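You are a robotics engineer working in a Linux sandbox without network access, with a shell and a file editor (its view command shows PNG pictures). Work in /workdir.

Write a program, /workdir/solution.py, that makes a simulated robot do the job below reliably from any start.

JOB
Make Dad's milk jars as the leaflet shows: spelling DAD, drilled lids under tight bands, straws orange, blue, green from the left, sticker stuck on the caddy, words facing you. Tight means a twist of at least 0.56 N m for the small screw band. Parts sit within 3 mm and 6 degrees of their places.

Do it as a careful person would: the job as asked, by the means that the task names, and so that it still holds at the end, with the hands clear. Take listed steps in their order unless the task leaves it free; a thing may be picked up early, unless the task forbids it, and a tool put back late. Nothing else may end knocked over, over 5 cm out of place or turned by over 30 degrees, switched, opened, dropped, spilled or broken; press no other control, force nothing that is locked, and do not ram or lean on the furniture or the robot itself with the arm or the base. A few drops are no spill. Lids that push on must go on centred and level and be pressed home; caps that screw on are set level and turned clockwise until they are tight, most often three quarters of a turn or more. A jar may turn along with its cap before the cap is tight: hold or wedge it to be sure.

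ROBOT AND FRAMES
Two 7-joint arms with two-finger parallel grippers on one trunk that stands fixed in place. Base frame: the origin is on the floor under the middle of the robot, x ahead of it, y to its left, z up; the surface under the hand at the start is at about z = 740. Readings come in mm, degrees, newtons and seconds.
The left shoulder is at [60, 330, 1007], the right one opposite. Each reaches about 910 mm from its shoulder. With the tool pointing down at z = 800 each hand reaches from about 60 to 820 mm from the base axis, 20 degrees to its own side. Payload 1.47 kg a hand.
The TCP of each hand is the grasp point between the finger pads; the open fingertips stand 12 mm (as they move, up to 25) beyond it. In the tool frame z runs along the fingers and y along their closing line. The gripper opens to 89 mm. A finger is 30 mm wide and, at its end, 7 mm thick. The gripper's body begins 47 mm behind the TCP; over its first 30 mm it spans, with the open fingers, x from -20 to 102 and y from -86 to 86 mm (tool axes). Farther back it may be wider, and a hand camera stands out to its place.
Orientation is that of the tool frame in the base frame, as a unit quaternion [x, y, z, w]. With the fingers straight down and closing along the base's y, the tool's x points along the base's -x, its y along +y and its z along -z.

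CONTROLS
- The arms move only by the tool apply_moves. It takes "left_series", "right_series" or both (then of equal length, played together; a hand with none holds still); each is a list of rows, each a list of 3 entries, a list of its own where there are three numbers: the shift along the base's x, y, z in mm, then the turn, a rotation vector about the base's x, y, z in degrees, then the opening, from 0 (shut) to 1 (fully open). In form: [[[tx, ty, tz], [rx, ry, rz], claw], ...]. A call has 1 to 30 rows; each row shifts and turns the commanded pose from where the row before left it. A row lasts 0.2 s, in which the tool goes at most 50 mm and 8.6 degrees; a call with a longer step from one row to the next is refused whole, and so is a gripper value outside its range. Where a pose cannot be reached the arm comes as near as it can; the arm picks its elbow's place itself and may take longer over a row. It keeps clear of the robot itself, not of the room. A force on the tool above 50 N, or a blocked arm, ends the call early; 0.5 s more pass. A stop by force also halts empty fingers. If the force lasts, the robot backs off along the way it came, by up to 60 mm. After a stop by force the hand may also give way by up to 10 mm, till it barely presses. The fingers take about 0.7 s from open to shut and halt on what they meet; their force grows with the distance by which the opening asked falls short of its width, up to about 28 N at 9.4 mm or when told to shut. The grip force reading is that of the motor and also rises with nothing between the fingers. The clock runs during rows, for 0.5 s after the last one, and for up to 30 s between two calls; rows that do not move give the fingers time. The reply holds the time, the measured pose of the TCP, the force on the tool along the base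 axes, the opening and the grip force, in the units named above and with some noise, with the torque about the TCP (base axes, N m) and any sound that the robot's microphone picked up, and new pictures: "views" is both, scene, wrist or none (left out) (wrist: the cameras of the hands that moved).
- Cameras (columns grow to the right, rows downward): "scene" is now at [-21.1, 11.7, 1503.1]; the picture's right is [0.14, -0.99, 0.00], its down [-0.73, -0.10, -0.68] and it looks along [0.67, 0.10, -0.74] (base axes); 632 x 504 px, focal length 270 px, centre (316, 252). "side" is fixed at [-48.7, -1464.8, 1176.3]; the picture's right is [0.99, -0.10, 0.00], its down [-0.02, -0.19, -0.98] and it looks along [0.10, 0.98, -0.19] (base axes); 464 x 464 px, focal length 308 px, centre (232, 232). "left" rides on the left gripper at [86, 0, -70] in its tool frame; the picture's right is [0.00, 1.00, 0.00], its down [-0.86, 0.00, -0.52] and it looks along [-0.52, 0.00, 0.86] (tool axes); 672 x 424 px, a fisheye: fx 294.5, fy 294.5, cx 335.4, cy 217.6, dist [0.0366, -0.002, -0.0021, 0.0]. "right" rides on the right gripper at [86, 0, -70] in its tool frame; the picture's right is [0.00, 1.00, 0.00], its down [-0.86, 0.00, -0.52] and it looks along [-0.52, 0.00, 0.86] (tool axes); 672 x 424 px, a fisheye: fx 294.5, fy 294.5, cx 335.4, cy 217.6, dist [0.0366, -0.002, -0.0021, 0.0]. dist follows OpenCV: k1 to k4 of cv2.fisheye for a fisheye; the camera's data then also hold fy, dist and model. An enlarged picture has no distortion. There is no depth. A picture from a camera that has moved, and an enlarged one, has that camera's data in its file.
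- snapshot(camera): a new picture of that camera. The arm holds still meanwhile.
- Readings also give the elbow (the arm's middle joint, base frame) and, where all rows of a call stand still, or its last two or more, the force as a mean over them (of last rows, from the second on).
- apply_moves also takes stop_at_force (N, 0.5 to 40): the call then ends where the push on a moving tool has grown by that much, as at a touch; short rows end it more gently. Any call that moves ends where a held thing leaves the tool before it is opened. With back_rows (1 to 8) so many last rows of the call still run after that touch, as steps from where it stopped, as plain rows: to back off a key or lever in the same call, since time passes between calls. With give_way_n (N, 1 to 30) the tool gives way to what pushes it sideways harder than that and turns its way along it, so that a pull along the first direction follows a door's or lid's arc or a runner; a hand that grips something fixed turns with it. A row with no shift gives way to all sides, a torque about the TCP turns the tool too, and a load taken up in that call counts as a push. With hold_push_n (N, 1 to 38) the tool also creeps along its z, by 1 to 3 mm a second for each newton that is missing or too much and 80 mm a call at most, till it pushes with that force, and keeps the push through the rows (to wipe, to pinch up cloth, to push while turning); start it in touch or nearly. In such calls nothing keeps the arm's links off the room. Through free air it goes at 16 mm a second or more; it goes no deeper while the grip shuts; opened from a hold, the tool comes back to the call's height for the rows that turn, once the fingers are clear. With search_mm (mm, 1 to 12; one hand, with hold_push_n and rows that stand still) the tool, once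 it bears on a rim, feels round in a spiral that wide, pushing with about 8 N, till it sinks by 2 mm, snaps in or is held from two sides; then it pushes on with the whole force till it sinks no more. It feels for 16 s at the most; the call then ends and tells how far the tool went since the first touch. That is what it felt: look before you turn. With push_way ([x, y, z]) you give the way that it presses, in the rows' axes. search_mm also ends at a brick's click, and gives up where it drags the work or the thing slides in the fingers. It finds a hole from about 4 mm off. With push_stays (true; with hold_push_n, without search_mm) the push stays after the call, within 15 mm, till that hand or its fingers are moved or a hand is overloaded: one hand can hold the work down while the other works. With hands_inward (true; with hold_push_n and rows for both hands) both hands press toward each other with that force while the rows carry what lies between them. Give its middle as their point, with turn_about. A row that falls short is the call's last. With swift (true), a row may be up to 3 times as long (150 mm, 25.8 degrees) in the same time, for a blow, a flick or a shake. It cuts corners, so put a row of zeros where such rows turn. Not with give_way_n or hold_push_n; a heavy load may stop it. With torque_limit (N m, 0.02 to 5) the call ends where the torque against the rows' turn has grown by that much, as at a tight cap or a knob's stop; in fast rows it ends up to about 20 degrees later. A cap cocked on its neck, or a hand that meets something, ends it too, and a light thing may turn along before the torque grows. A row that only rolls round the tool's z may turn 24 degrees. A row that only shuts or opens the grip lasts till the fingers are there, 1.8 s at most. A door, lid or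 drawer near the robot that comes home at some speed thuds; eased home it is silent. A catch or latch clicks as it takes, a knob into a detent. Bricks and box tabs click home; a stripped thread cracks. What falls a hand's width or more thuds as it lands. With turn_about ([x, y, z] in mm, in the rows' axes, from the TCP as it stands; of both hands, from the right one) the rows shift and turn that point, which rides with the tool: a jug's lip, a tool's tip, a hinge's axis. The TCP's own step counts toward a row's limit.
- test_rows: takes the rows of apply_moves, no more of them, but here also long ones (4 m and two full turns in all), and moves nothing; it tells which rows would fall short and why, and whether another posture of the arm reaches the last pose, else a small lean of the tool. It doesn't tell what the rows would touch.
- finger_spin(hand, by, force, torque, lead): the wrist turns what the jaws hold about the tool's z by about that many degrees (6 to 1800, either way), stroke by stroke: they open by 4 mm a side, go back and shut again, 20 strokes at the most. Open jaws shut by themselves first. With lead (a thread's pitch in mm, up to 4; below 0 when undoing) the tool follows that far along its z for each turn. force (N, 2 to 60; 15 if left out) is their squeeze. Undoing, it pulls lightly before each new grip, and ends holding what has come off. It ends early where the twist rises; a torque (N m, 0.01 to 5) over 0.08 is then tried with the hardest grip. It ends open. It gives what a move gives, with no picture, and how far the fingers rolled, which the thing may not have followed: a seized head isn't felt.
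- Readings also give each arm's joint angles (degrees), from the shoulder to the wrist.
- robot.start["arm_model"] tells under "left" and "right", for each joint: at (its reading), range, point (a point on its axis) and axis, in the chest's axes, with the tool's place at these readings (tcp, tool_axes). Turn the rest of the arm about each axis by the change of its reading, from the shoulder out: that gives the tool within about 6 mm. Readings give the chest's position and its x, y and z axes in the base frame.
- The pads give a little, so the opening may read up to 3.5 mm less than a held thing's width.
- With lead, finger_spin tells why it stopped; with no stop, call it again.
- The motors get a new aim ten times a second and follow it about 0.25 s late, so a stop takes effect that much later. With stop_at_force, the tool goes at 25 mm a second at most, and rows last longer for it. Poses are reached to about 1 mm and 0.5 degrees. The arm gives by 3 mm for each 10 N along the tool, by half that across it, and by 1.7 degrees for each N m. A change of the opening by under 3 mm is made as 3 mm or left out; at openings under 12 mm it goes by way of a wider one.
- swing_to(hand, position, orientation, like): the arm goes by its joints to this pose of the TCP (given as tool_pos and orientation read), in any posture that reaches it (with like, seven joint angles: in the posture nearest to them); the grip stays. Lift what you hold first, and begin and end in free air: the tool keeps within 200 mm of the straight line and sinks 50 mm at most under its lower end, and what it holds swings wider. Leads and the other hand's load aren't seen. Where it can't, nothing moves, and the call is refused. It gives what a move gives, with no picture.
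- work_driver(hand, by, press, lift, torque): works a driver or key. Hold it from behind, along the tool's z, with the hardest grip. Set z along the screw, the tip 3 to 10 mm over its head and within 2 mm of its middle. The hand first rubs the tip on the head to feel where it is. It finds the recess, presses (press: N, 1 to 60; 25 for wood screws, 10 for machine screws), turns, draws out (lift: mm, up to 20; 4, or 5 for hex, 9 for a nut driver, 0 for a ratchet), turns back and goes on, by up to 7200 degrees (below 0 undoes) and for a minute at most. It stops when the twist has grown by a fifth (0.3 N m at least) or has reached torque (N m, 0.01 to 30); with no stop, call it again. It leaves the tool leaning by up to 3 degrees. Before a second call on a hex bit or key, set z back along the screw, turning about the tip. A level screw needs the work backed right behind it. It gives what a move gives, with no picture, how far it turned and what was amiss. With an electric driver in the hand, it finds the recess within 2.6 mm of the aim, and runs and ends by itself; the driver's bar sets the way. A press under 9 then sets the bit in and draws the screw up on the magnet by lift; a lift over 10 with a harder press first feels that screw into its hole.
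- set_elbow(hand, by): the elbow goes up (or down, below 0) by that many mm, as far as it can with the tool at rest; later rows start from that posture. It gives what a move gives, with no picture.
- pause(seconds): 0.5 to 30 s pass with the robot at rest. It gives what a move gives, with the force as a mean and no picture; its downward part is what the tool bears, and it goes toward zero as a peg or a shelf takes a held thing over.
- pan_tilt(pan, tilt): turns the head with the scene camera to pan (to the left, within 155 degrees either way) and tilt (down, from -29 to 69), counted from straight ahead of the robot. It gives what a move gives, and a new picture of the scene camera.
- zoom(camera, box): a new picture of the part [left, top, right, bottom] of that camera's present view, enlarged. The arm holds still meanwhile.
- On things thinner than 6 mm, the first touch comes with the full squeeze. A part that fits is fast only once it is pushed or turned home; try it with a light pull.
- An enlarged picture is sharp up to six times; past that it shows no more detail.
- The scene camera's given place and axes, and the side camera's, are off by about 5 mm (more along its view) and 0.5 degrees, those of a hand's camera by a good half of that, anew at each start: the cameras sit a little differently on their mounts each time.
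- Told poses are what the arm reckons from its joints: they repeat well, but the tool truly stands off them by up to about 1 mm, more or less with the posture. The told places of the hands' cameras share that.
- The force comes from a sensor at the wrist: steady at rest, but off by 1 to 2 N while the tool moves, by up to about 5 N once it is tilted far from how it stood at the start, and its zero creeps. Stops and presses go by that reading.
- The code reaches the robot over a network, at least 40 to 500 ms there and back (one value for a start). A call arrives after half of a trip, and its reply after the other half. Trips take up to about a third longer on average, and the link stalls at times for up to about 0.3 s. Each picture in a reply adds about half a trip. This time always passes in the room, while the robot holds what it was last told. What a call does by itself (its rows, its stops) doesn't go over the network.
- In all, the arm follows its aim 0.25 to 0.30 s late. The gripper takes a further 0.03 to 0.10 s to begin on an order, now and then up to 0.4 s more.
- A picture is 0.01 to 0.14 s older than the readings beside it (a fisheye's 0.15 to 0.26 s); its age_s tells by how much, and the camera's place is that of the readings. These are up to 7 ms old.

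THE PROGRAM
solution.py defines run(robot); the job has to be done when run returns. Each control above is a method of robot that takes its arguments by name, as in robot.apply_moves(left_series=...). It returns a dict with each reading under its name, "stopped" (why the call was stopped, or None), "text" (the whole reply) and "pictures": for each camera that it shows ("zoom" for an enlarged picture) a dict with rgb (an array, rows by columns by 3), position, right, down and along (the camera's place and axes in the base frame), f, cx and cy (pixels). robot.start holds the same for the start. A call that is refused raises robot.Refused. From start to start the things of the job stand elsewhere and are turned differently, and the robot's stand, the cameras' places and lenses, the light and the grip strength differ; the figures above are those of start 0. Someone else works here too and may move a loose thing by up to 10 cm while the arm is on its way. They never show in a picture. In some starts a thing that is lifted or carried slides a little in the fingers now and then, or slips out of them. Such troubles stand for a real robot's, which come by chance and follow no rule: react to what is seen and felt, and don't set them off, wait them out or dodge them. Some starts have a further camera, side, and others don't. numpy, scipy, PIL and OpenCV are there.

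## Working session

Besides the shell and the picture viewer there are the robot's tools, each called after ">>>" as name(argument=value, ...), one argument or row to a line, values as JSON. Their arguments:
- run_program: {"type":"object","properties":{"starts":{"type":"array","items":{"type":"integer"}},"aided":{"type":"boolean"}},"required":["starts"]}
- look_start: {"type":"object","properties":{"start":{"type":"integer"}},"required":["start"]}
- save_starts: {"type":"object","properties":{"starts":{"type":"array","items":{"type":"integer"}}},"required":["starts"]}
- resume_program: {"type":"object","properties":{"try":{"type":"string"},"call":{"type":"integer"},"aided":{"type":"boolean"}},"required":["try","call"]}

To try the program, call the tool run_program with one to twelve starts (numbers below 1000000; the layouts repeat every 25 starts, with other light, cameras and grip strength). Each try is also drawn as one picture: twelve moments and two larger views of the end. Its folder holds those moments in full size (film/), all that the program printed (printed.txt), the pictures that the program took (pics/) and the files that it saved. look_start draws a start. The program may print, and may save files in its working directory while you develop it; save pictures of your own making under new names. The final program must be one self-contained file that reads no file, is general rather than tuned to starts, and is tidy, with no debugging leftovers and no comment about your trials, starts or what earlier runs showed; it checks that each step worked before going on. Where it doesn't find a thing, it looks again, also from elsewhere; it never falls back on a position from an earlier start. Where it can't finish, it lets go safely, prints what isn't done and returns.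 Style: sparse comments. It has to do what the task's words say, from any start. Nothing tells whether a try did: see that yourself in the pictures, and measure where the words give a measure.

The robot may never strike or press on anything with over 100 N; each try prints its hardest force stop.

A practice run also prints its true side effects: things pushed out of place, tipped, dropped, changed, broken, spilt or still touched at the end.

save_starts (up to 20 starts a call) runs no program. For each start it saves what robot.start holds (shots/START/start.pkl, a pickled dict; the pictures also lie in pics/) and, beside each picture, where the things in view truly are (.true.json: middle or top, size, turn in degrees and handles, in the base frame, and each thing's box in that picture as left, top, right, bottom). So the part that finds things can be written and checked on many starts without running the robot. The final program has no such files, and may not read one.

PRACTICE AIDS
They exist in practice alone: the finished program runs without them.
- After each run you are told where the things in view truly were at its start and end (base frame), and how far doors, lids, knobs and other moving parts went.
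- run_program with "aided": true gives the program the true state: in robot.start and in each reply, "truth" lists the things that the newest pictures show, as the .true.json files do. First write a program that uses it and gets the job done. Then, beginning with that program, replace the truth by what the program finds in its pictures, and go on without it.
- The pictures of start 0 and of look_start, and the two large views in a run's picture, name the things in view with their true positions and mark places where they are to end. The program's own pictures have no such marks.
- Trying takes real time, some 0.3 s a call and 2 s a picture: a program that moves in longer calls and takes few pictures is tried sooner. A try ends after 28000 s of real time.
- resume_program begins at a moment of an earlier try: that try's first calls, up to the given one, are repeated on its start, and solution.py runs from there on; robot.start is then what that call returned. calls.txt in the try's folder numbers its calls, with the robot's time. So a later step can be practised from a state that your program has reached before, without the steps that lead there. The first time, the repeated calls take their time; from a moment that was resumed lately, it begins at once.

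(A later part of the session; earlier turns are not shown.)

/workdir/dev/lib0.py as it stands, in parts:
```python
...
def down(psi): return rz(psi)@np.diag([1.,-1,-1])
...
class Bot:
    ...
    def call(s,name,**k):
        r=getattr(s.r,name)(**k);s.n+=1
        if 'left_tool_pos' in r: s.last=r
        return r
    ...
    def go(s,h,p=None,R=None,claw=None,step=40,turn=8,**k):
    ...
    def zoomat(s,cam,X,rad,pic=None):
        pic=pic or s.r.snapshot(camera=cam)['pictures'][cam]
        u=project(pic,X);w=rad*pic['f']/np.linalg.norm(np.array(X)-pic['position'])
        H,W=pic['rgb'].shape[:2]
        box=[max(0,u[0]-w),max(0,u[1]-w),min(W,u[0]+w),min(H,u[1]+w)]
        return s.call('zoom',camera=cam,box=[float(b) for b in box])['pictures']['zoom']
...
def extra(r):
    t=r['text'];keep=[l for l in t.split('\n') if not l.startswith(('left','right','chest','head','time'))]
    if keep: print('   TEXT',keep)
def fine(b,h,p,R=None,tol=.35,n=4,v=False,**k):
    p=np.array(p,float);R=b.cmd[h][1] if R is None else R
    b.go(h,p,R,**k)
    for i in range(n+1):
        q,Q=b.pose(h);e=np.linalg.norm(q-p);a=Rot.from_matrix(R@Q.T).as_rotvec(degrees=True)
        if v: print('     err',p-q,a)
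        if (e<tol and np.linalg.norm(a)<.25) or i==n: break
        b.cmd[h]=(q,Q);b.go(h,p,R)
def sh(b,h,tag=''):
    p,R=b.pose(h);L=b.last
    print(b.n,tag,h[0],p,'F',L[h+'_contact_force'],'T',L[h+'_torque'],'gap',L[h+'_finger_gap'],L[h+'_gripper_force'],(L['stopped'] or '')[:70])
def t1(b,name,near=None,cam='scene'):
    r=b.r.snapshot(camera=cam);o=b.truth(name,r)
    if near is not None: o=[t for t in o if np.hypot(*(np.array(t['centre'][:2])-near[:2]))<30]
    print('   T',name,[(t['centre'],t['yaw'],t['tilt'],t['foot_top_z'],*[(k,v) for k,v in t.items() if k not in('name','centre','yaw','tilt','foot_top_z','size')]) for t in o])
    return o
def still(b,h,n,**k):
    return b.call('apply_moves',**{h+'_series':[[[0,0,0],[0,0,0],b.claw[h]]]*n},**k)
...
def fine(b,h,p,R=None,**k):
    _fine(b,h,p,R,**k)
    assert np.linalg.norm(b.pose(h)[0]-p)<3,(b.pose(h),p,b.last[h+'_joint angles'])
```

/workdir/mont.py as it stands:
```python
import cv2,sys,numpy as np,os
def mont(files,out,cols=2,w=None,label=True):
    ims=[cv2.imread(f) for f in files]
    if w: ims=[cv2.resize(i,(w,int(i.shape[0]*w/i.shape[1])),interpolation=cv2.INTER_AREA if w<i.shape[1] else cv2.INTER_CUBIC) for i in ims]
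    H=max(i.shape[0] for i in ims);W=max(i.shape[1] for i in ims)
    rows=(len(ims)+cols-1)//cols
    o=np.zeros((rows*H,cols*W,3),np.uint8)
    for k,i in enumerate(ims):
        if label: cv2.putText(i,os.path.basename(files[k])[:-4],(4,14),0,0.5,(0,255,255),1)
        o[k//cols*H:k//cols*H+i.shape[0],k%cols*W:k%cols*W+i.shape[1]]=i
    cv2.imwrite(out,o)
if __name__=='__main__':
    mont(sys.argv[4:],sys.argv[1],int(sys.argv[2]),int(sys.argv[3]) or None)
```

>>> resume_program(
  try="013_start0",
  call=162,
  aided=true,
)

```text
start 0: the program ran to its end; ended at 288 s after 79 calls; force stops 0; side effects: sip band0 is still touched; picture: runs/014_start0/film.png
truly, at the start (base frame, mm): oak jar caddy middle [604.0, 34.0, 757.0], turned -88.0 degrees; small mason jar middle [590.0, 322.0, 793.0], turned -89.0 degrees; small drilled lid middle [659.0, -177.0, 759.0], turned -90.0 degrees; striped straw middle [756.0, 306.0, 825.0], turned -89.0 degrees; small mason jar middle [607.0, 229.0, 793.0], turned -89.0 degrees; small drilled lid middle [658.0, -269.0, 759.0], turned -90.0 degrees; striped straw middle [753.0, 426.0, 825.0], turned -89.0 degrees; small mason jar middle [551.0, 434.0, 793.0], turned 120.0 degrees; small drilled lid middle [658.0, -361.0, 759.0], turned -90.0 degrees; striped straw middle [754.0, 366.0, 825.0], turned -89.0 degrees; speech bubble sticker middle [568.0, -252.0, 786.0], turned -90.0 degrees; small screw band middle [746.0, -177.0, 753.0], turned -90.0 degrees; small screw band middle [745.0, -361.0, 753.0], turned -90.0 degrees; small screw band middle [745.0, -269.0, 753.0], turned -90.0 degrees; jar tray middle [650.0, 323.0, 760.0], turned -89.0 degrees
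truly, at the end (base frame, mm): oak jar caddy middle [440.0, 21.0, 757.0], turned -90.0 degrees; small mason jar middle [466.0, -53.0, 799.0], turned -90.0 degrees; small drilled lid middle [466.0, 95.0, 847.0], turned -90.0 degrees; striped straw middle [756.0, 306.0, 825.0], turned -89.0 degrees; small mason jar middle [466.0, 22.0, 799.0], turned -90.0 degrees; small drilled lid middle [466.0, 22.0, 847.0], turned -90.0 degrees; striped straw middle [753.0, 426.0, 825.0], turned -89.0 degrees; small mason jar middle [466.0, 95.0, 799.0], turned -91.0 degrees; small drilled lid middle [466.0, -53.0, 847.0], turned -91.0 degrees; striped straw middle [754.0, 366.0, 825.0], turned -89.0 degrees; speech bubble sticker middle [405.0, 21.0, 774.0], turned -88.0 degrees; small screw band middle [467.0, 96.0, 855.0], turned -91.0 degrees; small screw band middle [746.0, -363.0, 753.0], turned -90.0 degrees; small screw band middle [747.0, -271.0, 753.0], turned -90.0 degrees; jar tray middle [650.0, 323.0, 760.0], turned -89.0 degrees; lid tray middle [655.0, -274.0, 763.0], turned -90.0 degrees
 [0.1, 0.0, 0.2] T [-0.01, 0.01, 0.0] gap 6.5 0.1 q [114.8, -34.1, -85.6, 116.7, 143.9, -70.4, -46.4] None
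swing [ 10.  -3.   0. 123.   0.  60. -80.] [13.0, -3.2, -2.7, 123.5, -0.3, 59.8, -79.5] [499.5, -250.7, 950.1] 200.1
9 lid r [ 660.  -178.7  779.2] F [0.0, 0.2, 0.4] T [-0.02, 0.0, 0.0] gap 46.8 27.8 
   T lid [([467.0, 95.0, 856.0], -90.0, 1, [854.0, 857.0])]
12  right [466.1  95.  875.5] psi 90.2 z [-0. -0. -1.] F [0.2, -0.1, 0.1] T [0.01, 0.04, 0.0] gap 46.8 27.7 q [38.1, 27.9, 9.8, 95.2, -5.3, 57.4, -40.5] None
14  r [465.8  95.7 869.3] F [-0.4, 0.3, 0.4] T [-0.04, -0.01, 0.0] gap 46.8 27.5 stopped in row 1 (right hand): the force on the tool changed by as muc
   T lid [([466.0, 96.0, 849.0], -90.0, 1, [848.0, 851.0])]
   T lid [([466.0, 94.0, 847.0], -90.0, 0, [846.0, 849.0])]
25 lid r [ 660.  -271.1  778.8] F [-0.1, 0.1, 0.1] T [-0.02, -0.01, 0.0] gap 46.8 27.2 
   T lid [([467.0, 22.0, 855.0], -90.0, 1, [854.0, 857.0])]
31  right [466.3  21.5 875. ] psi 90.0 z [-0.  0. -1.] F [0.2, 0.3, 0.0] T [-0.04, 0.04, 0.0] gap 46.8 27.9 q [29.7, 18.8, 12.2, 108.9, -4.8, 52.9, -45.8] None
32  r [466.   21.5 869.4] F [-0.7, 0.1, 0.6] T [-0.04, -0.01, 0.0] gap 46.8 27.6 stopped in row 1 (right hand): the force on the tool changed by as muc
   T lid [([467.0, 22.0, 850.0], -90.0, 1, [848.0, 852.0])]
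   T lid [([466.0, 22.0, 847.0], -90.0, 0, [846.0, 849.0])]
39 lid r [ 659.5 -363.   778.6] F [-0.1, 0.2, 0.1] T [-0.03, 0.0, 0.0] gap 46.8 28.0 
   T lid [([467.0, -52.0, 856.0], -90.0, 0, [854.0, 857.0])]
46  right [466.  -52.4 874.7] psi 90.0 z [-0.01 -0.   -1.  ] F [0.0, 0.0, 0.1] T [0.0, 0.0, 0.0] gap 46.8 27.9 q [21.6, 11.0, 13.3, 119.7, -3.2, 49.9, -53.3] None
47  r [465.9 -52.4 868.8] F [0.2, 0.2, 0.4] T [-0.02, 0.03, 0.0] gap 46.8 27.7 stopped in row 1 (right hand): the force on the tool changed by as muc
   T lid [([466.0, -52.0, 850.0], -90.0, 0, [848.0, 851.0])]
   T lid [([466.0, -53.0, 847.0], -91.0, 0, [846.0, 849.0])]
57 band r [ 747.8 -179.3  772. ] F [-0.1, 0.1, 0.3] T [-0.03, -0.01, -0.01] gap 51.2 27.4 
   T band [([467.0, 96.0, 859.0], -91.0, 0, [852.0, 866.0])]
65  r [466.6  95.9 874.3] F [-0.1, 0.0, 0.5] T [-0.01, 0.01, -0.01] gap 51.2 27.4 stopped in row 1 (right hand): the force on the tool changed by as muc
   T band [([467.0, 96.0, 855.0], -91.0, 0, [848.0, 863.0])]
   TEXT ["stopped in row 1 (right hand): the force on the tool changed by as much as was asked; the commanded pose now lies on the row's line, as far along as the tool got"]
```

```bash
cd /workdir; tail -2 runs/014_start0/calls.txt; python3 mont.py pics/a.png 3 520 $(ls runs/014_start0/pics/*_zoom.png | tail -3); cat > dev/e6.py <<'E'
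def run(robot):
    b=Bot(robot);h='right';b.claw[h]=0;py=95
    sc=robot.snapshot(camera='side')['pictures']['side']
    b.go(h,b.cmd[h][0]+[0,0,4]);fine(b,h,[465.3,94.2,877.5],down(90),tol=.4);t1(b,'band',[466,py],h)
    r=b.go(h,[465.3,94.2,850],stop_at_force=3);sh(b,h);t1(b,'band',[466,py],h)
    r=still(b,h,5,hold_push_n=6,search_mm=3);sh(b,h);extra(r);t1(b,'band',[466,py],h);b.zoomat('scene',[466,95,850],45)
    for k in range(9):
        r=b.call('apply_moves',right_series=[[[0,0,0],[0,0,-7.5],0]]*3,hold_push_n=5,torque_limit=.4);sh(b,h);extra(r);t1(b,'band',[466,py],h)
        if r['stopped']: break
    b.zoomat('scene',[466,95,850],45);t1(b,'mason');t1(b,'caddy')
E
cat dev/lib0.py dev/e6.py > solution.py
```

```text
240 287.9 s apply_moves
241 288.1 s snapshot
```

View /workdir/pics/a.png

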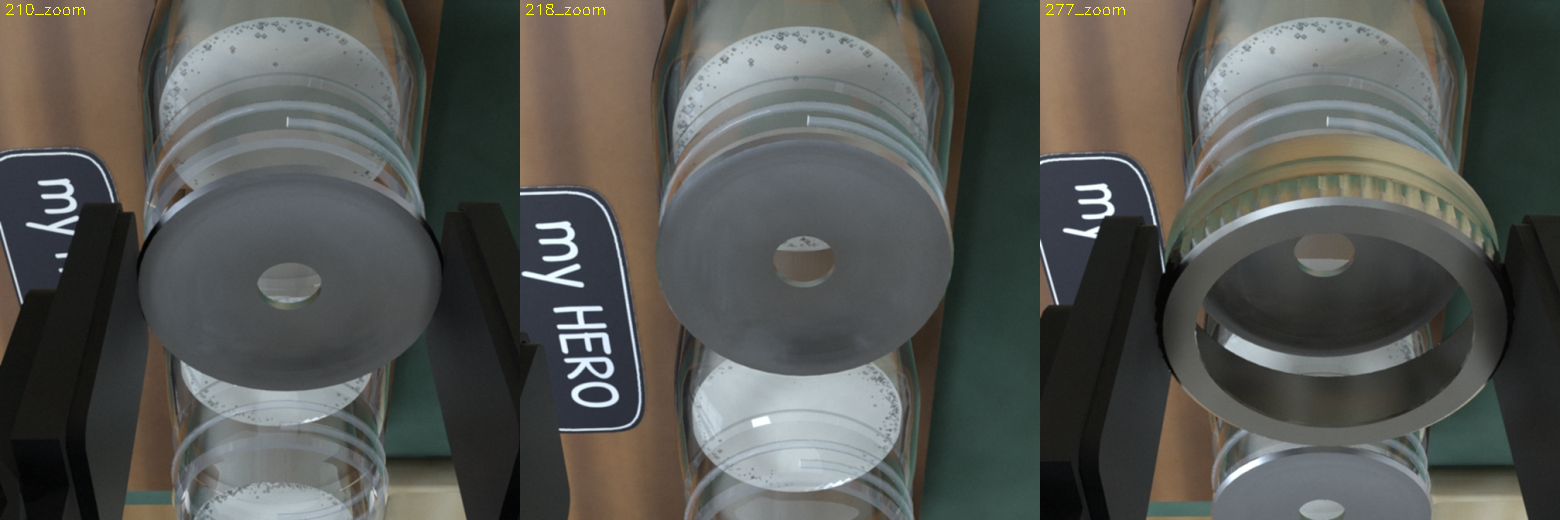

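>>> resume_program(
  try="014_start0",
  call=241,
  aided=true,
)

```text
start 0: the program ran to its end; ended at 323 s after 34 calls; force stops 0; side effects: sip band0 is still touched; picture: runs/015_start0/film.png
truly, at the start (base frame, mm): oak jar caddy middle [604.0, 34.0, 757.0], turned -88.0 degrees; small mason jar middle [590.0, 322.0, 793.0], turned -89.0 degrees; small drilled lid middle [659.0, -177.0, 759.0], turned -90.0 degrees; striped straw middle [756.0, 306.0, 825.0], turned -89.0 degrees; small mason jar middle [607.0, 229.0, 793.0], turned -89.0 degrees; small drilled lid middle [658.0, -269.0, 759.0], turned -90.0 degrees; striped straw middle [753.0, 426.0, 825.0], turned -89.0 degrees; small mason jar middle [551.0, 434.0, 793.0], turned 120.0 degrees; small drilled lid middle [658.0, -361.0, 759.0], turned -90.0 degrees; striped straw middle [754.0, 366.0, 825.0], turned -89.0 degrees; speech bubble sticker middle [568.0, -252.0, 786.0], turned -90.0 degrees; small screw band middle [746.0, -177.0, 753.0], turned -90.0 degrees; small screw band middle [745.0, -361.0, 753.0], turned -90.0 degrees; small screw band middle [745.0, -269.0, 753.0], turned -90.0 degrees; jar tray middle [650.0, 323.0, 760.0], turned -89.0 degrees
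truly, at the end (base frame, mm): oak jar caddy middle [440.0, 21.0, 757.0], turned -90.0 degrees; small mason jar middle [466.0, -53.0, 799.0], turned -90.0 degrees; small drilled lid middle [466.0, 94.0, 848.0], turned -92.0 degrees; striped straw middle [756.0, 306.0, 825.0], turned -89.0 degrees; small mason jar middle [466.0, 22.0, 799.0], turned -91.0 degrees; small drilled lid middle [467.0, 22.0, 847.0], turned -90.0 degrees; striped straw middle [753.0, 426.0, 825.0], turned -89.0 degrees; small mason jar middle [466.0, 94.0, 800.0], turned -92.0 degrees; small drilled lid middle [466.0, -53.0, 847.0], turned -91.0 degrees; striped straw middle [754.0, 366.0, 825.0], turned -89.0 degrees; speech bubble sticker middle [405.0, 21.0, 774.0], turned -88.0 degrees; small screw band middle [466.0, 94.0, 845.0], turned 69.0 degrees; small screw band middle [746.0, -363.0, 753.0], turned -90.0 degrees; small screw band middle [747.0, -271.0, 753.0], turned -90.0 degrees; jar tray middle [650.0, 323.0, 760.0], turned -89.0 degrees; lid tray middle [655.0, -274.0, 763.0], turned -90.0 degrees
   T band [([466.0, 95.0, 858.0], -90.0, 1, [851.0, 865.0])]
5  r [465.3  94.3 867.4] F [-0.3, -0.1, 0.5] T [0.02, -0.05, -0.01] gap 51.2 27.8 stopped in row 1 (right hand): the force on the tool changed by as muc
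   T band [([466.0, 95.0, 848.0], -90.0, 0, [841.0, 855.0])]
6  r [465.8  93.8 867. ] F [-1.4, 1.1, 5.3] T [0.04, -0.01, -0.01] gap 51.2 28.0 
   TEXT ['the right tool went since the first touch: [0.3, -0.7, -0.4]']
   T band [([466.0, 95.0, 848.0], -89.0, 0, [841.0, 855.0])]
8  r [465.3  93.5 866.6] F [-1.6, 0.4, 6.1] T [-0.09, 0.03, 0.04] gap 51.2 27.6 
   T band [([466.0, 95.0, 847.0], -111.0, 0, [840.0, 855.0])]
9  r [465.3  93.4 866.5] F [-1.0, 1.0, 4.1] T [-0.05, -0.09, 0.04] gap 51.2 27.9 
   T band [([467.0, 94.0, 847.0], -134.0, 0, [840.0, 855.0])]
10  r [464.8  93.8 865.9] F [-1.2, 1.9, 4.0] T [-0.02, 0.03, 0.04] gap 51.2 27.6 
   T band [([467.0, 94.0, 847.0], -156.0, 0, [840.0, 854.0])]
11  r [464.5  94.  865.7] F [-0.5, 2.6, 3.6] T [0.02, -0.04, 0.04] gap 51.2 27.8 
   T band [([466.0, 94.0, 847.0], -179.0, 0, [840.0, 854.0])]
12  r [464.8  94.2 865.4] F [-2.2, 1.5, 4.7] T [-0.02, 0.07, 0.03] gap 51.2 27.7 
   T band [([467.0, 94.0, 847.0], 159.0, 1, [839.0, 854.0])]
13  r [464.7  94.6 865.2] F [-0.9, 2.3, 6.1] T [0.03, 0.09, 0.04] gap 51.2 27.5 
   T band [([466.0, 94.0, 846.0], 136.0, 1, [839.0, 854.0])]
14  r [465.1  94.6 864.9] F [-0.3, 3.0, 3.8] T [0.06, 0.02, 0.04] gap 51.2 28.0 
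   T band [([466.0, 93.0, 846.0], 113.0, 1, [838.0, 854.0])]
15  r [465.2  94.8 864.8] F [0.3, 3.2, 3.6] T [0.09, 0.14, 0.05] gap 51.2 28.1 
   T band [([466.0, 93.0, 846.0], 91.0, 1, [838.0, 853.0])]
16  r [465.3  94.9 864.5] F [-0.1, 2.7, 4.2] T [0.09, 0.13, 0.04] gap 51.2 27.5 
   T band [([466.0, 94.0, 845.0], 69.0, 1, [838.0, 853.0])]
   T mason [([466.0, -53.0, 799.0], -90.0, 0, [752.0, 847.0]), ([466.0, 22.0, 799.0], -91.0, 0, [752.0, 847.0]), ([466.0, 94.0, 800.0], -92.0, 1, [752.0, 848.0])]
   T caddy [([440.0, 21.0, 757.0], -90.0, 0, [740.0, 774.0])]
```

```bash
cd /workdir; ls; ls dev runs; cat dev/lib0.py
```

```text
dev
mont.py
pics
runs
shots
solution.py
start0
truth.py
dev:
e1.py
e2.py
e3.py
e4.py
e5.py
e6.py
kin.py
lib0.py
t.py
vz.py

runs:
003_start0
004_start3
005_start0
006_start0
007_start0
008_start0
009_start0
010_start0
011_start0
012_start0
013_start0
014_start0
015_start0
import numpy as np, cv2, os, pickle, json
from scipy.spatial.transform import Rotation as Rot
np.set_printoptions(precision=2,suppress=True,linewidth=170)
def rz(a): return Rot.from_euler('z',a,degrees=True).as_matrix()
def ry(a): return Rot.from_euler('y',a,degrees=True).as_matrix()
def rx(a): return Rot.from_euler('x',a,degrees=True).as_matrix()
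def down(psi): return rz(psi)@np.diag([1.,-1,-1])
def project(p,X):
    X=np.asarray(X,float)-p['position']
    x,y,z=X@p['right'],X@p['down'],X@p['along']
    if p.get('model')=='fisheye':
        r=np.hypot(x,y);t=np.arctan2(r,z);k=p['dist']
        d=t*(1+k[0]*t**2+k[1]*t**4+k[2]*t**6+k[3]*t**8)/np.maximum(r,1e-9)
        return np.stack([p['cx']+p['f']*x*d,p['cy']+p['fy']*y*d],-1)
    return np.stack([p['cx']+p['f']*x/z,p['cy']+p['f']*y/z],-1)
class Bot:
    def __init__(s,robot):
        s.r=robot;s.last=robot.start;s.n=0
        s.claw={h:min(1,s.last[h+'_finger_gap']/88.8) for h in('left','right')}
        s.cmd={h:s.pose(h) for h in s.claw}
    def pose(s,h):
        return np.array(s.last[h+'_tool_pos']),Rot.from_quat(s.last[h+'_orientation']).as_matrix()
    def call(s,name,**k):
        r=getattr(s.r,name)(**k);s.n+=1
        if 'left_tool_pos' in r: s.last=r
        return r
    def show(s,h,tag=''):
        p,R=s.pose(h);L=s.last
        print(s.n,tag,h,p,'psi %.1f'%np.degrees(np.arctan2(R[1,0],R[0,0])),'z',R[:,2],'F',L[h+'_contact_force'],'T',L[h+'_torque'],'gap',L[h+'_finger_gap'],L[h+'_gripper_force'],'q',L[h+'_joint angles'],L['stopped'])
    def rows(s,h,p,R,claw,step=40,turn=8,spin=0):
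        p0,R0=s.cmd[h]
        rv=Rot.from_matrix(R@R0.T).as_rotvec(degrees=True)
        n=max(1,int(np.ceil(max(np.linalg.norm(p-p0)/step,np.linalg.norm(rv)/turn))))
        return [[((p-p0)/n).tolist(),(rv/n).tolist(),float(claw)]]*n
    def go(s,h,p=None,R=None,claw=None,step=40,turn=8,**k):
        p=s.cmd[h][0] if p is None else np.array(p,float)
        R=s.cmd[h][1] if R is None else R
        if claw is not None: s.claw[h]=claw
        rows=s.rows(h,p,R,s.claw[h],step,turn)
        for i in range(0,len(rows),30):
            r=s.call('apply_moves',**{h+'_series':rows[i:i+30]},**k)
            if r['stopped']:
                s.cmd[h]=s.pose(h);return r
        s.cmd[h]=(p,R)
        return r
    def psi(s,h):
        p,R=s.pose(h);a=np.degrees(np.arctan2(R[1,0],R[0,0]))
        az=np.degrees(np.arctan2(p[1]-(330 if h=='left' else -330),p[0]-60))
        est=az+s.last[h+'_joint angles'][6]*(1 if h=='left' else -1)
        return a+360*round((est-a)/360)
    def goy(s,h,p,psi,claw=None,**k):
        a=s.psi(h);p0=s.cmd[h][0];n=int(abs(psi-a)//150)+1
        for i in range(1,n+1): r=s.go(h,p0+(np.array(p)-p0)*i/n,down(a+(psi-a)*i/n),claw,**k)
        return r
    def zoomat(s,cam,X,rad,pic=None):
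        pic=pic or s.r.snapshot(camera=cam)['pictures'][cam]
        u=project(pic,X);w=rad*pic['f']/np.linalg.norm(np.array(X)-pic['position'])
        H,W=pic['rgb'].shape[:2]
        box=[max(0,u[0]-w),max(0,u[1]-w),min(W,u[0]+w),min(H,u[1]+w)]
        return s.call('zoom',camera=cam,box=[float(b) for b in box])['pictures']['zoom']
    def truth(s,name,r=None):
        return sorted([t for t in (r or s.r.start)['truth'] if name in t['name']],key=lambda t:t['centre'][1])
def ext(gap): return 12+np.sqrt(55**2-(35.465-(88.8-gap)/2)**2)-42.04
def cl(gap): return float(np.clip(gap/88.8,0,1))
def side(th,yaw=0,sgn=1):
    return rz(yaw)@ry(-(90-th))@down(90*sgn)
def tr(b,name):
    r=b.r.snapshot(camera='scene')
    print('   TRUTH',[(t['centre'],t['yaw'],t['tilt'],t['foot_top_z'],{k:v for k,v in t.items() if k not in('name','centre','yaw','tilt','foot_top_z','size')}) for t in b.truth(name,r)])
    return b.truth(name,r)
def lean(az,t,psi=0): return rz(az)@ry(-t)@down(psi)
def extra(r):
    t=r['text'];keep=[l for l in t.split('\n') if not l.startswith(('left','right','chest','head','time'))]
    if keep: print('   TEXT',keep)
def fine(b,h,p,R=None,tol=.35,n=4,v=False,**k):
    p=np.array(p,float);R=b.cmd[h][1] if R is None else R
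    b.go(h,p,R,**k)
    for i in range(n+1):
        q,Q=b.pose(h);e=np.linalg.norm(q-p);a=Rot.from_matrix(R@Q.T).as_rotvec(degrees=True)
        if v: print('     err',p-q,a)
        if (e<tol and np.linalg.norm(a)<.25) or i==n: break
        b.cmd[h]=(q,Q);b.go(h,p,R)
def sh(b,h,tag=''):
    p,R=b.pose(h);L=b.last
    print(b.n,tag,h[0],p,'F',L[h+'_contact_force'],'T',L[h+'_torque'],'gap',L[h+'_finger_gap'],L[h+'_gripper_force'],(L['stopped'] or '')[:70])
def t1(b,name,near=None,cam='scene'):
    r=b.r.snapshot(camera=cam);o=b.truth(name,r)
    if near is not None: o=[t for t in o if np.hypot(*(np.array(t['centre'][:2])-near[:2]))<30]
    print('   T',name,[(t['centre'],t['yaw'],t['tilt'],t['foot_top_z'],*[(k,v) for k,v in t.items() if k not in('name','centre','yaw','tilt','foot_top_z','size')]) for t in o])
    return o
def still(b,h,n,**k):
    return b.call('apply_moves',**{h+'_series':[[[0,0,0],[0,0,0],b.claw[h]]]*n},**k)
class Kin:
    def __init__(s,m,chest=(0,0,1007)):
        s.at=np.radians(m['at']);s.lim=np.radians(m['range']);s.pt=np.array(m['point'])+chest
        s.ax=np.array(m['axis']);s.ax/=np.linalg.norm(s.ax,axis=1)[:,None]
        s.tcp=np.array(m['tcp'])+chest;s.R=np.array(m['tool_axes']).T
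    def fk(s,q):
        R=np.eye(3);t=np.zeros(3);P=[];A=[]
        for i in range(7):
            P.append(R@s.pt[i]+t);A.append(R@s.ax[i])
            r=Rot.from_rotvec(s.ax[i]*(q[i]-s.at[i])).as_matrix()
            t=R@(s.pt[i]-r@s.pt[i])+t;R=R@r
        return R@s.tcp+t,R@s.R,np.array(P),np.array(A)
    def ik(s,p,Rt,q0,n=80):
        q=np.array(q0,float)
        for _ in range(n):
            x,R,P,A=s.fk(q)
            e=np.r_[(p-x)/300,Rot.from_matrix(Rt@R.T).as_rotvec()]
            if np.linalg.norm(e)<1e-4: break
            J=np.vstack([np.cross(A,x-P).T/300,A.T])
            d=J.T@np.linalg.solve(J@J.T+1e-3*np.eye(6),e)
            q=np.clip(q+d*min(1,.3/np.abs(d).max()),s.lim[:,0],s.lim[:,1])
        return q,np.linalg.norm(e)
def swing(b,h,p,psi,claw=None):
    K=Kin(b.r.start['arm_model'][h]) if 'arm_model' in b.r.start else Kin(pickle.load(open('/workdir/shots/0/start.pkl','rb'))['arm_model'][h])
    sg=1 if h=='left' else -1
    az=np.degrees(np.arctan2(p[1]-330*sg,p[0]-60))
    q,e=K.ik(np.array(p,float),down(psi),np.radians([-sg*az,10,0,110,0,60,sg*(psi-az)]))
    r=b.call('swing_to',hand=h,position=[float(x) for x in p],orientation=Rot.from_matrix(down(psi)).as_quat().tolist(),like=np.degrees(q).tolist())
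    b.cmd[h]=(np.array(p,float),down(psi));print('swing',np.degrees(q).round(),r[h+'_joint angles'],r[h+'_tool_pos'],r['time'])
    if claw is not None: b.go(h,claw=claw)
_fine=fine
def fine(b,h,p,R=None,**k):
    _fine(b,h,p,R,**k)
    assert np.linalg.norm(b.pose(h)[0]-p)<3,(b.pose(h),p,b.last[h+'_joint angles'])
```

```bash
cd /workdir; for f in dev/e4.py dev/e5.py dev/e6.py dev/vz.py truth.py; do echo "=== $f"; cat $f; done
```

```text
=== dev/e4.py
def run(robot):
    b=Bot(robot);h='right';b.claw[h]=0;b.claw['left']=0
    T=np.array([406+1.3,21,774+7.])
    fine(b,h,[376.5,22.2,794.3],side(22,0,-1),tol=.6);tr(b,'sticker')
    far=np.array([425.,21,774])
    RL=ry(10)@down(90);tip=far+[-5,0,0];pl=tip-RL[:,2]*24.3
    b.goy('left',[440,120,900],90);b.go('left',pl+[0,50,60],RL)
    fine(b,'left',pl+[0,0,14],RL,tol=.6);sh(b,'left')
    b.go('left',pl-[0,0,3],step=3,stop_at_force=2);sh(b,'left');sh(b,h);tr(b,'sticker')
    sc=robot.snapshot(camera='side')['pictures']['side']
    b.go('left',hold_push_n=8,push_way=[0,0,-1],push_stays=True);sh(b,'left');sh(b,h);tr(b,'sticker');b.zoomat('side',T,50,sc)
    p,R=b.cmd[h]
    r=b.go(h,claw=cl(6));sh(b,h);sh(b,'left');tr(b,'sticker');b.zoomat('side',T,50,sc)
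    for d in(3,6,9,12,20):
        r=b.go(h,p+[-d,0,0],step=3);sh(b,h);sh(b,'left');tr(b,'sticker')
        if d in(6,12,20): b.zoomat('side',T,50,sc)
    b.go(h,p+[-20,-100,100]);b.go(h,[400,-300,950],down(-90))
    b.go('left',pl+[0,0,20]);fine(b,'left',[406,21,810],down(90),tol=1);tr(b,'sticker')
    r=b.go('left',[406,21,790],stop_at_force=3);sh(b,'left');tr(b,'sticker')
    r=b.go('left',hold_push_n=30);sh(b,'left');extra(r);tr(b,'sticker')
    r=b.go('left',hold_push_n=30);sh(b,'left');extra(r);tr(b,'sticker')
    b.go('left',[406,21,900]);b.zoomat('scene',T,100)
=== dev/e5.py
def run(robot):
    b=Bot(robot);h='right';b.show(h)
    swing(b,h,[500,-250,950],90)
    for (x,y),py in [((660.7,-179),95),((660,-271),21),((659.3,-363),-53)]:
        b.goy(h,[x,y,860],90,cl(64));fine(b,h,[x,y,800],down(90),tol=.6);b.go(h,[x,y,756+23],step=10);b.go(h,claw=0);sh(b,h,'lid')
        b.go(h,[x,y,890],step=20)
        b.go(h,[466,py,890]);fine(b,h,[466,py,875],down(90),tol=.6);t1(b,'lid',[466,py],h);b.show(h)
        if py==95: b.zoomat(h,[466,py,848],40)
        r=b.go(h,[466,py,860],stop_at_force=2);sh(b,h);t1(b,'lid',[466,py],h)
        b.go(h,claw=cl(64));b.go(h,[466,py,900]);t1(b,'lid',[466,py],h)
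        if py==95: b.zoomat(h,[466,py,848],40)
    x,y,py=747.5,-179,95
    b.goy(h,[x,y,860],90,cl(68));fine(b,h,[x,y,800],down(90),tol=.6);b.go(h,[x,y,749+22.4],step=10);b.go(h,claw=0);sh(b,h,'band')
    b.go(h,[x,y,890],step=20)
    b.go(h,[466,py,890]);fine(b,h,[466,py,878],down(90),tol=.6);t1(b,'band',[466,py],h);b.zoomat(h,[466,py,848],40)
    r=b.go(h,[466,py,850],stop_at_force=3);sh(b,h);t1(b,'band',[466,py],h);extra(r)
=== dev/e6.py
def run(robot):
    b=Bot(robot);h='right';b.claw[h]=0;py=95
    sc=robot.snapshot(camera='side')['pictures']['side']
    b.go(h,b.cmd[h][0]+[0,0,4]);fine(b,h,[465.3,94.2,877.5],down(90),tol=.4);t1(b,'band',[466,py],h)
    r=b.go(h,[465.3,94.2,850],stop_at_force=3);sh(b,h);t1(b,'band',[466,py],h)
    r=still(b,h,5,hold_push_n=6,search_mm=3);sh(b,h);extra(r);t1(b,'band',[466,py],h);b.zoomat('scene',[466,95,850],45)
    for k in range(9):
        r=b.call('apply_moves',right_series=[[[0,0,0],[0,0,-7.5],0]]*3,hold_push_n=5,torque_limit=.4);sh(b,h);extra(r);t1(b,'band',[466,py],h)
        if r['stopped']: break
    b.zoomat('scene',[466,95,850],45);t1(b,'mason');t1(b,'caddy')
=== dev/vz.py
import sys;sys.path.insert(0,'/workdir/dev')
from lib0 import *
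def load(f):
    f=f.replace('.png','');p={k:(np.array(v) if isinstance(v,list) else v) for k,v in json.load(open(f+'.json')).items()}
    p['rgb']=cv2.imread(f+'.png')[...,::-1].copy();return p
def plane(p,o,a,b,ra,rb,s=3,grid=10):
    A,B=np.meshgrid(np.arange(ra[0],ra[1],1/s),np.arange(rb[0],rb[1],1/s))
    u=project(p,np.array(o)+A[...,None]*np.array(a)+B[...,None]*np.array(b)).astype(np.float32)
    im=cv2.remap(p['rgb'],u[...,0],u[...,1],cv2.INTER_CUBIC)[...,::-1].copy()
    if grid:
        ov=im.copy()
        for t in range(int(np.ceil(ra[0]/grid))*grid,int(ra[1]),grid):
            x=int(round((t-ra[0])*s));cv2.line(ov,(x,0),(x,9999),(0,255,255),1)
            if t%(2*grid)==0: cv2.putText(im,str(t),(x+1,10),0,.35,(0,0,255));cv2.putText(ov,str(t),(x+1,10),0,.35,(0,0,255))
        for t in range(int(np.ceil(rb[0]/grid))*grid,int(rb[1]),grid):
            y=int(round((t-rb[0])*s));cv2.line(ov,(0,y),(9999,y),(0,255,255),1)
            if t%(2*grid)==0: cv2.putText(im,str(t),(0,y-1),0,.35,(0,0,255));cv2.putText(ov,str(t),(0,y-1),0,.35,(0,0,255))
        im=cv2.addWeighted(im,.75,ov,.25,0)
    return im
def gam(im,g=.6): return (255*(im/255.)**g).astype(np.uint8)
def tile(ims,out,cols=2):
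    H=max(i.shape[0] for i in ims);W=max(i.shape[1] for i in ims);rows=(len(ims)+cols-1)//cols
    o=np.zeros((rows*H,cols*W,3),np.uint8)
    for k,i in enumerate(ims): o[k//cols*H:k//cols*H+i.shape[0],k%cols*W:k%cols*W+i.shape[1]]=i if i.ndim==3 else i[...,None]
    cv2.imwrite(out,o)
=== truth.py
import json,glob,pickle
def things(s):
    out=[]
    for f in sorted(glob.glob(f'/workdir/shots/{s}/pics/*.true.json')):
        for t in json.load(open(f))['things']:
            if not any(t['name']==o['name'] and t['centre']==o['centre'] for o in out): out.append(t)
    return sorted(out,key=lambda t:(t['name'],t['centre'][1]))
if __name__=='__main__':
  for s in range(25):
    st=pickle.load(open(f'shots/{s}/start.pkl','rb'))
    print('==',s,st['left_tool_pos'],st['right_tool_pos'],st['head pan, tilt'],st['chest position'],list(st['pictures']),st['pictures']['scene']['f'],st['pictures']['left']['f'])
    last=None
    for t in things(s):
        if t['name']!=last: print('\n  ' if last else '  ',t['name'],t['size'],t['foot_top_z'],end=': ')
        last=t['name']
        print([int(x) for x in t['centre'][:2]],int(t['yaw']),end=' ')
    print()
```

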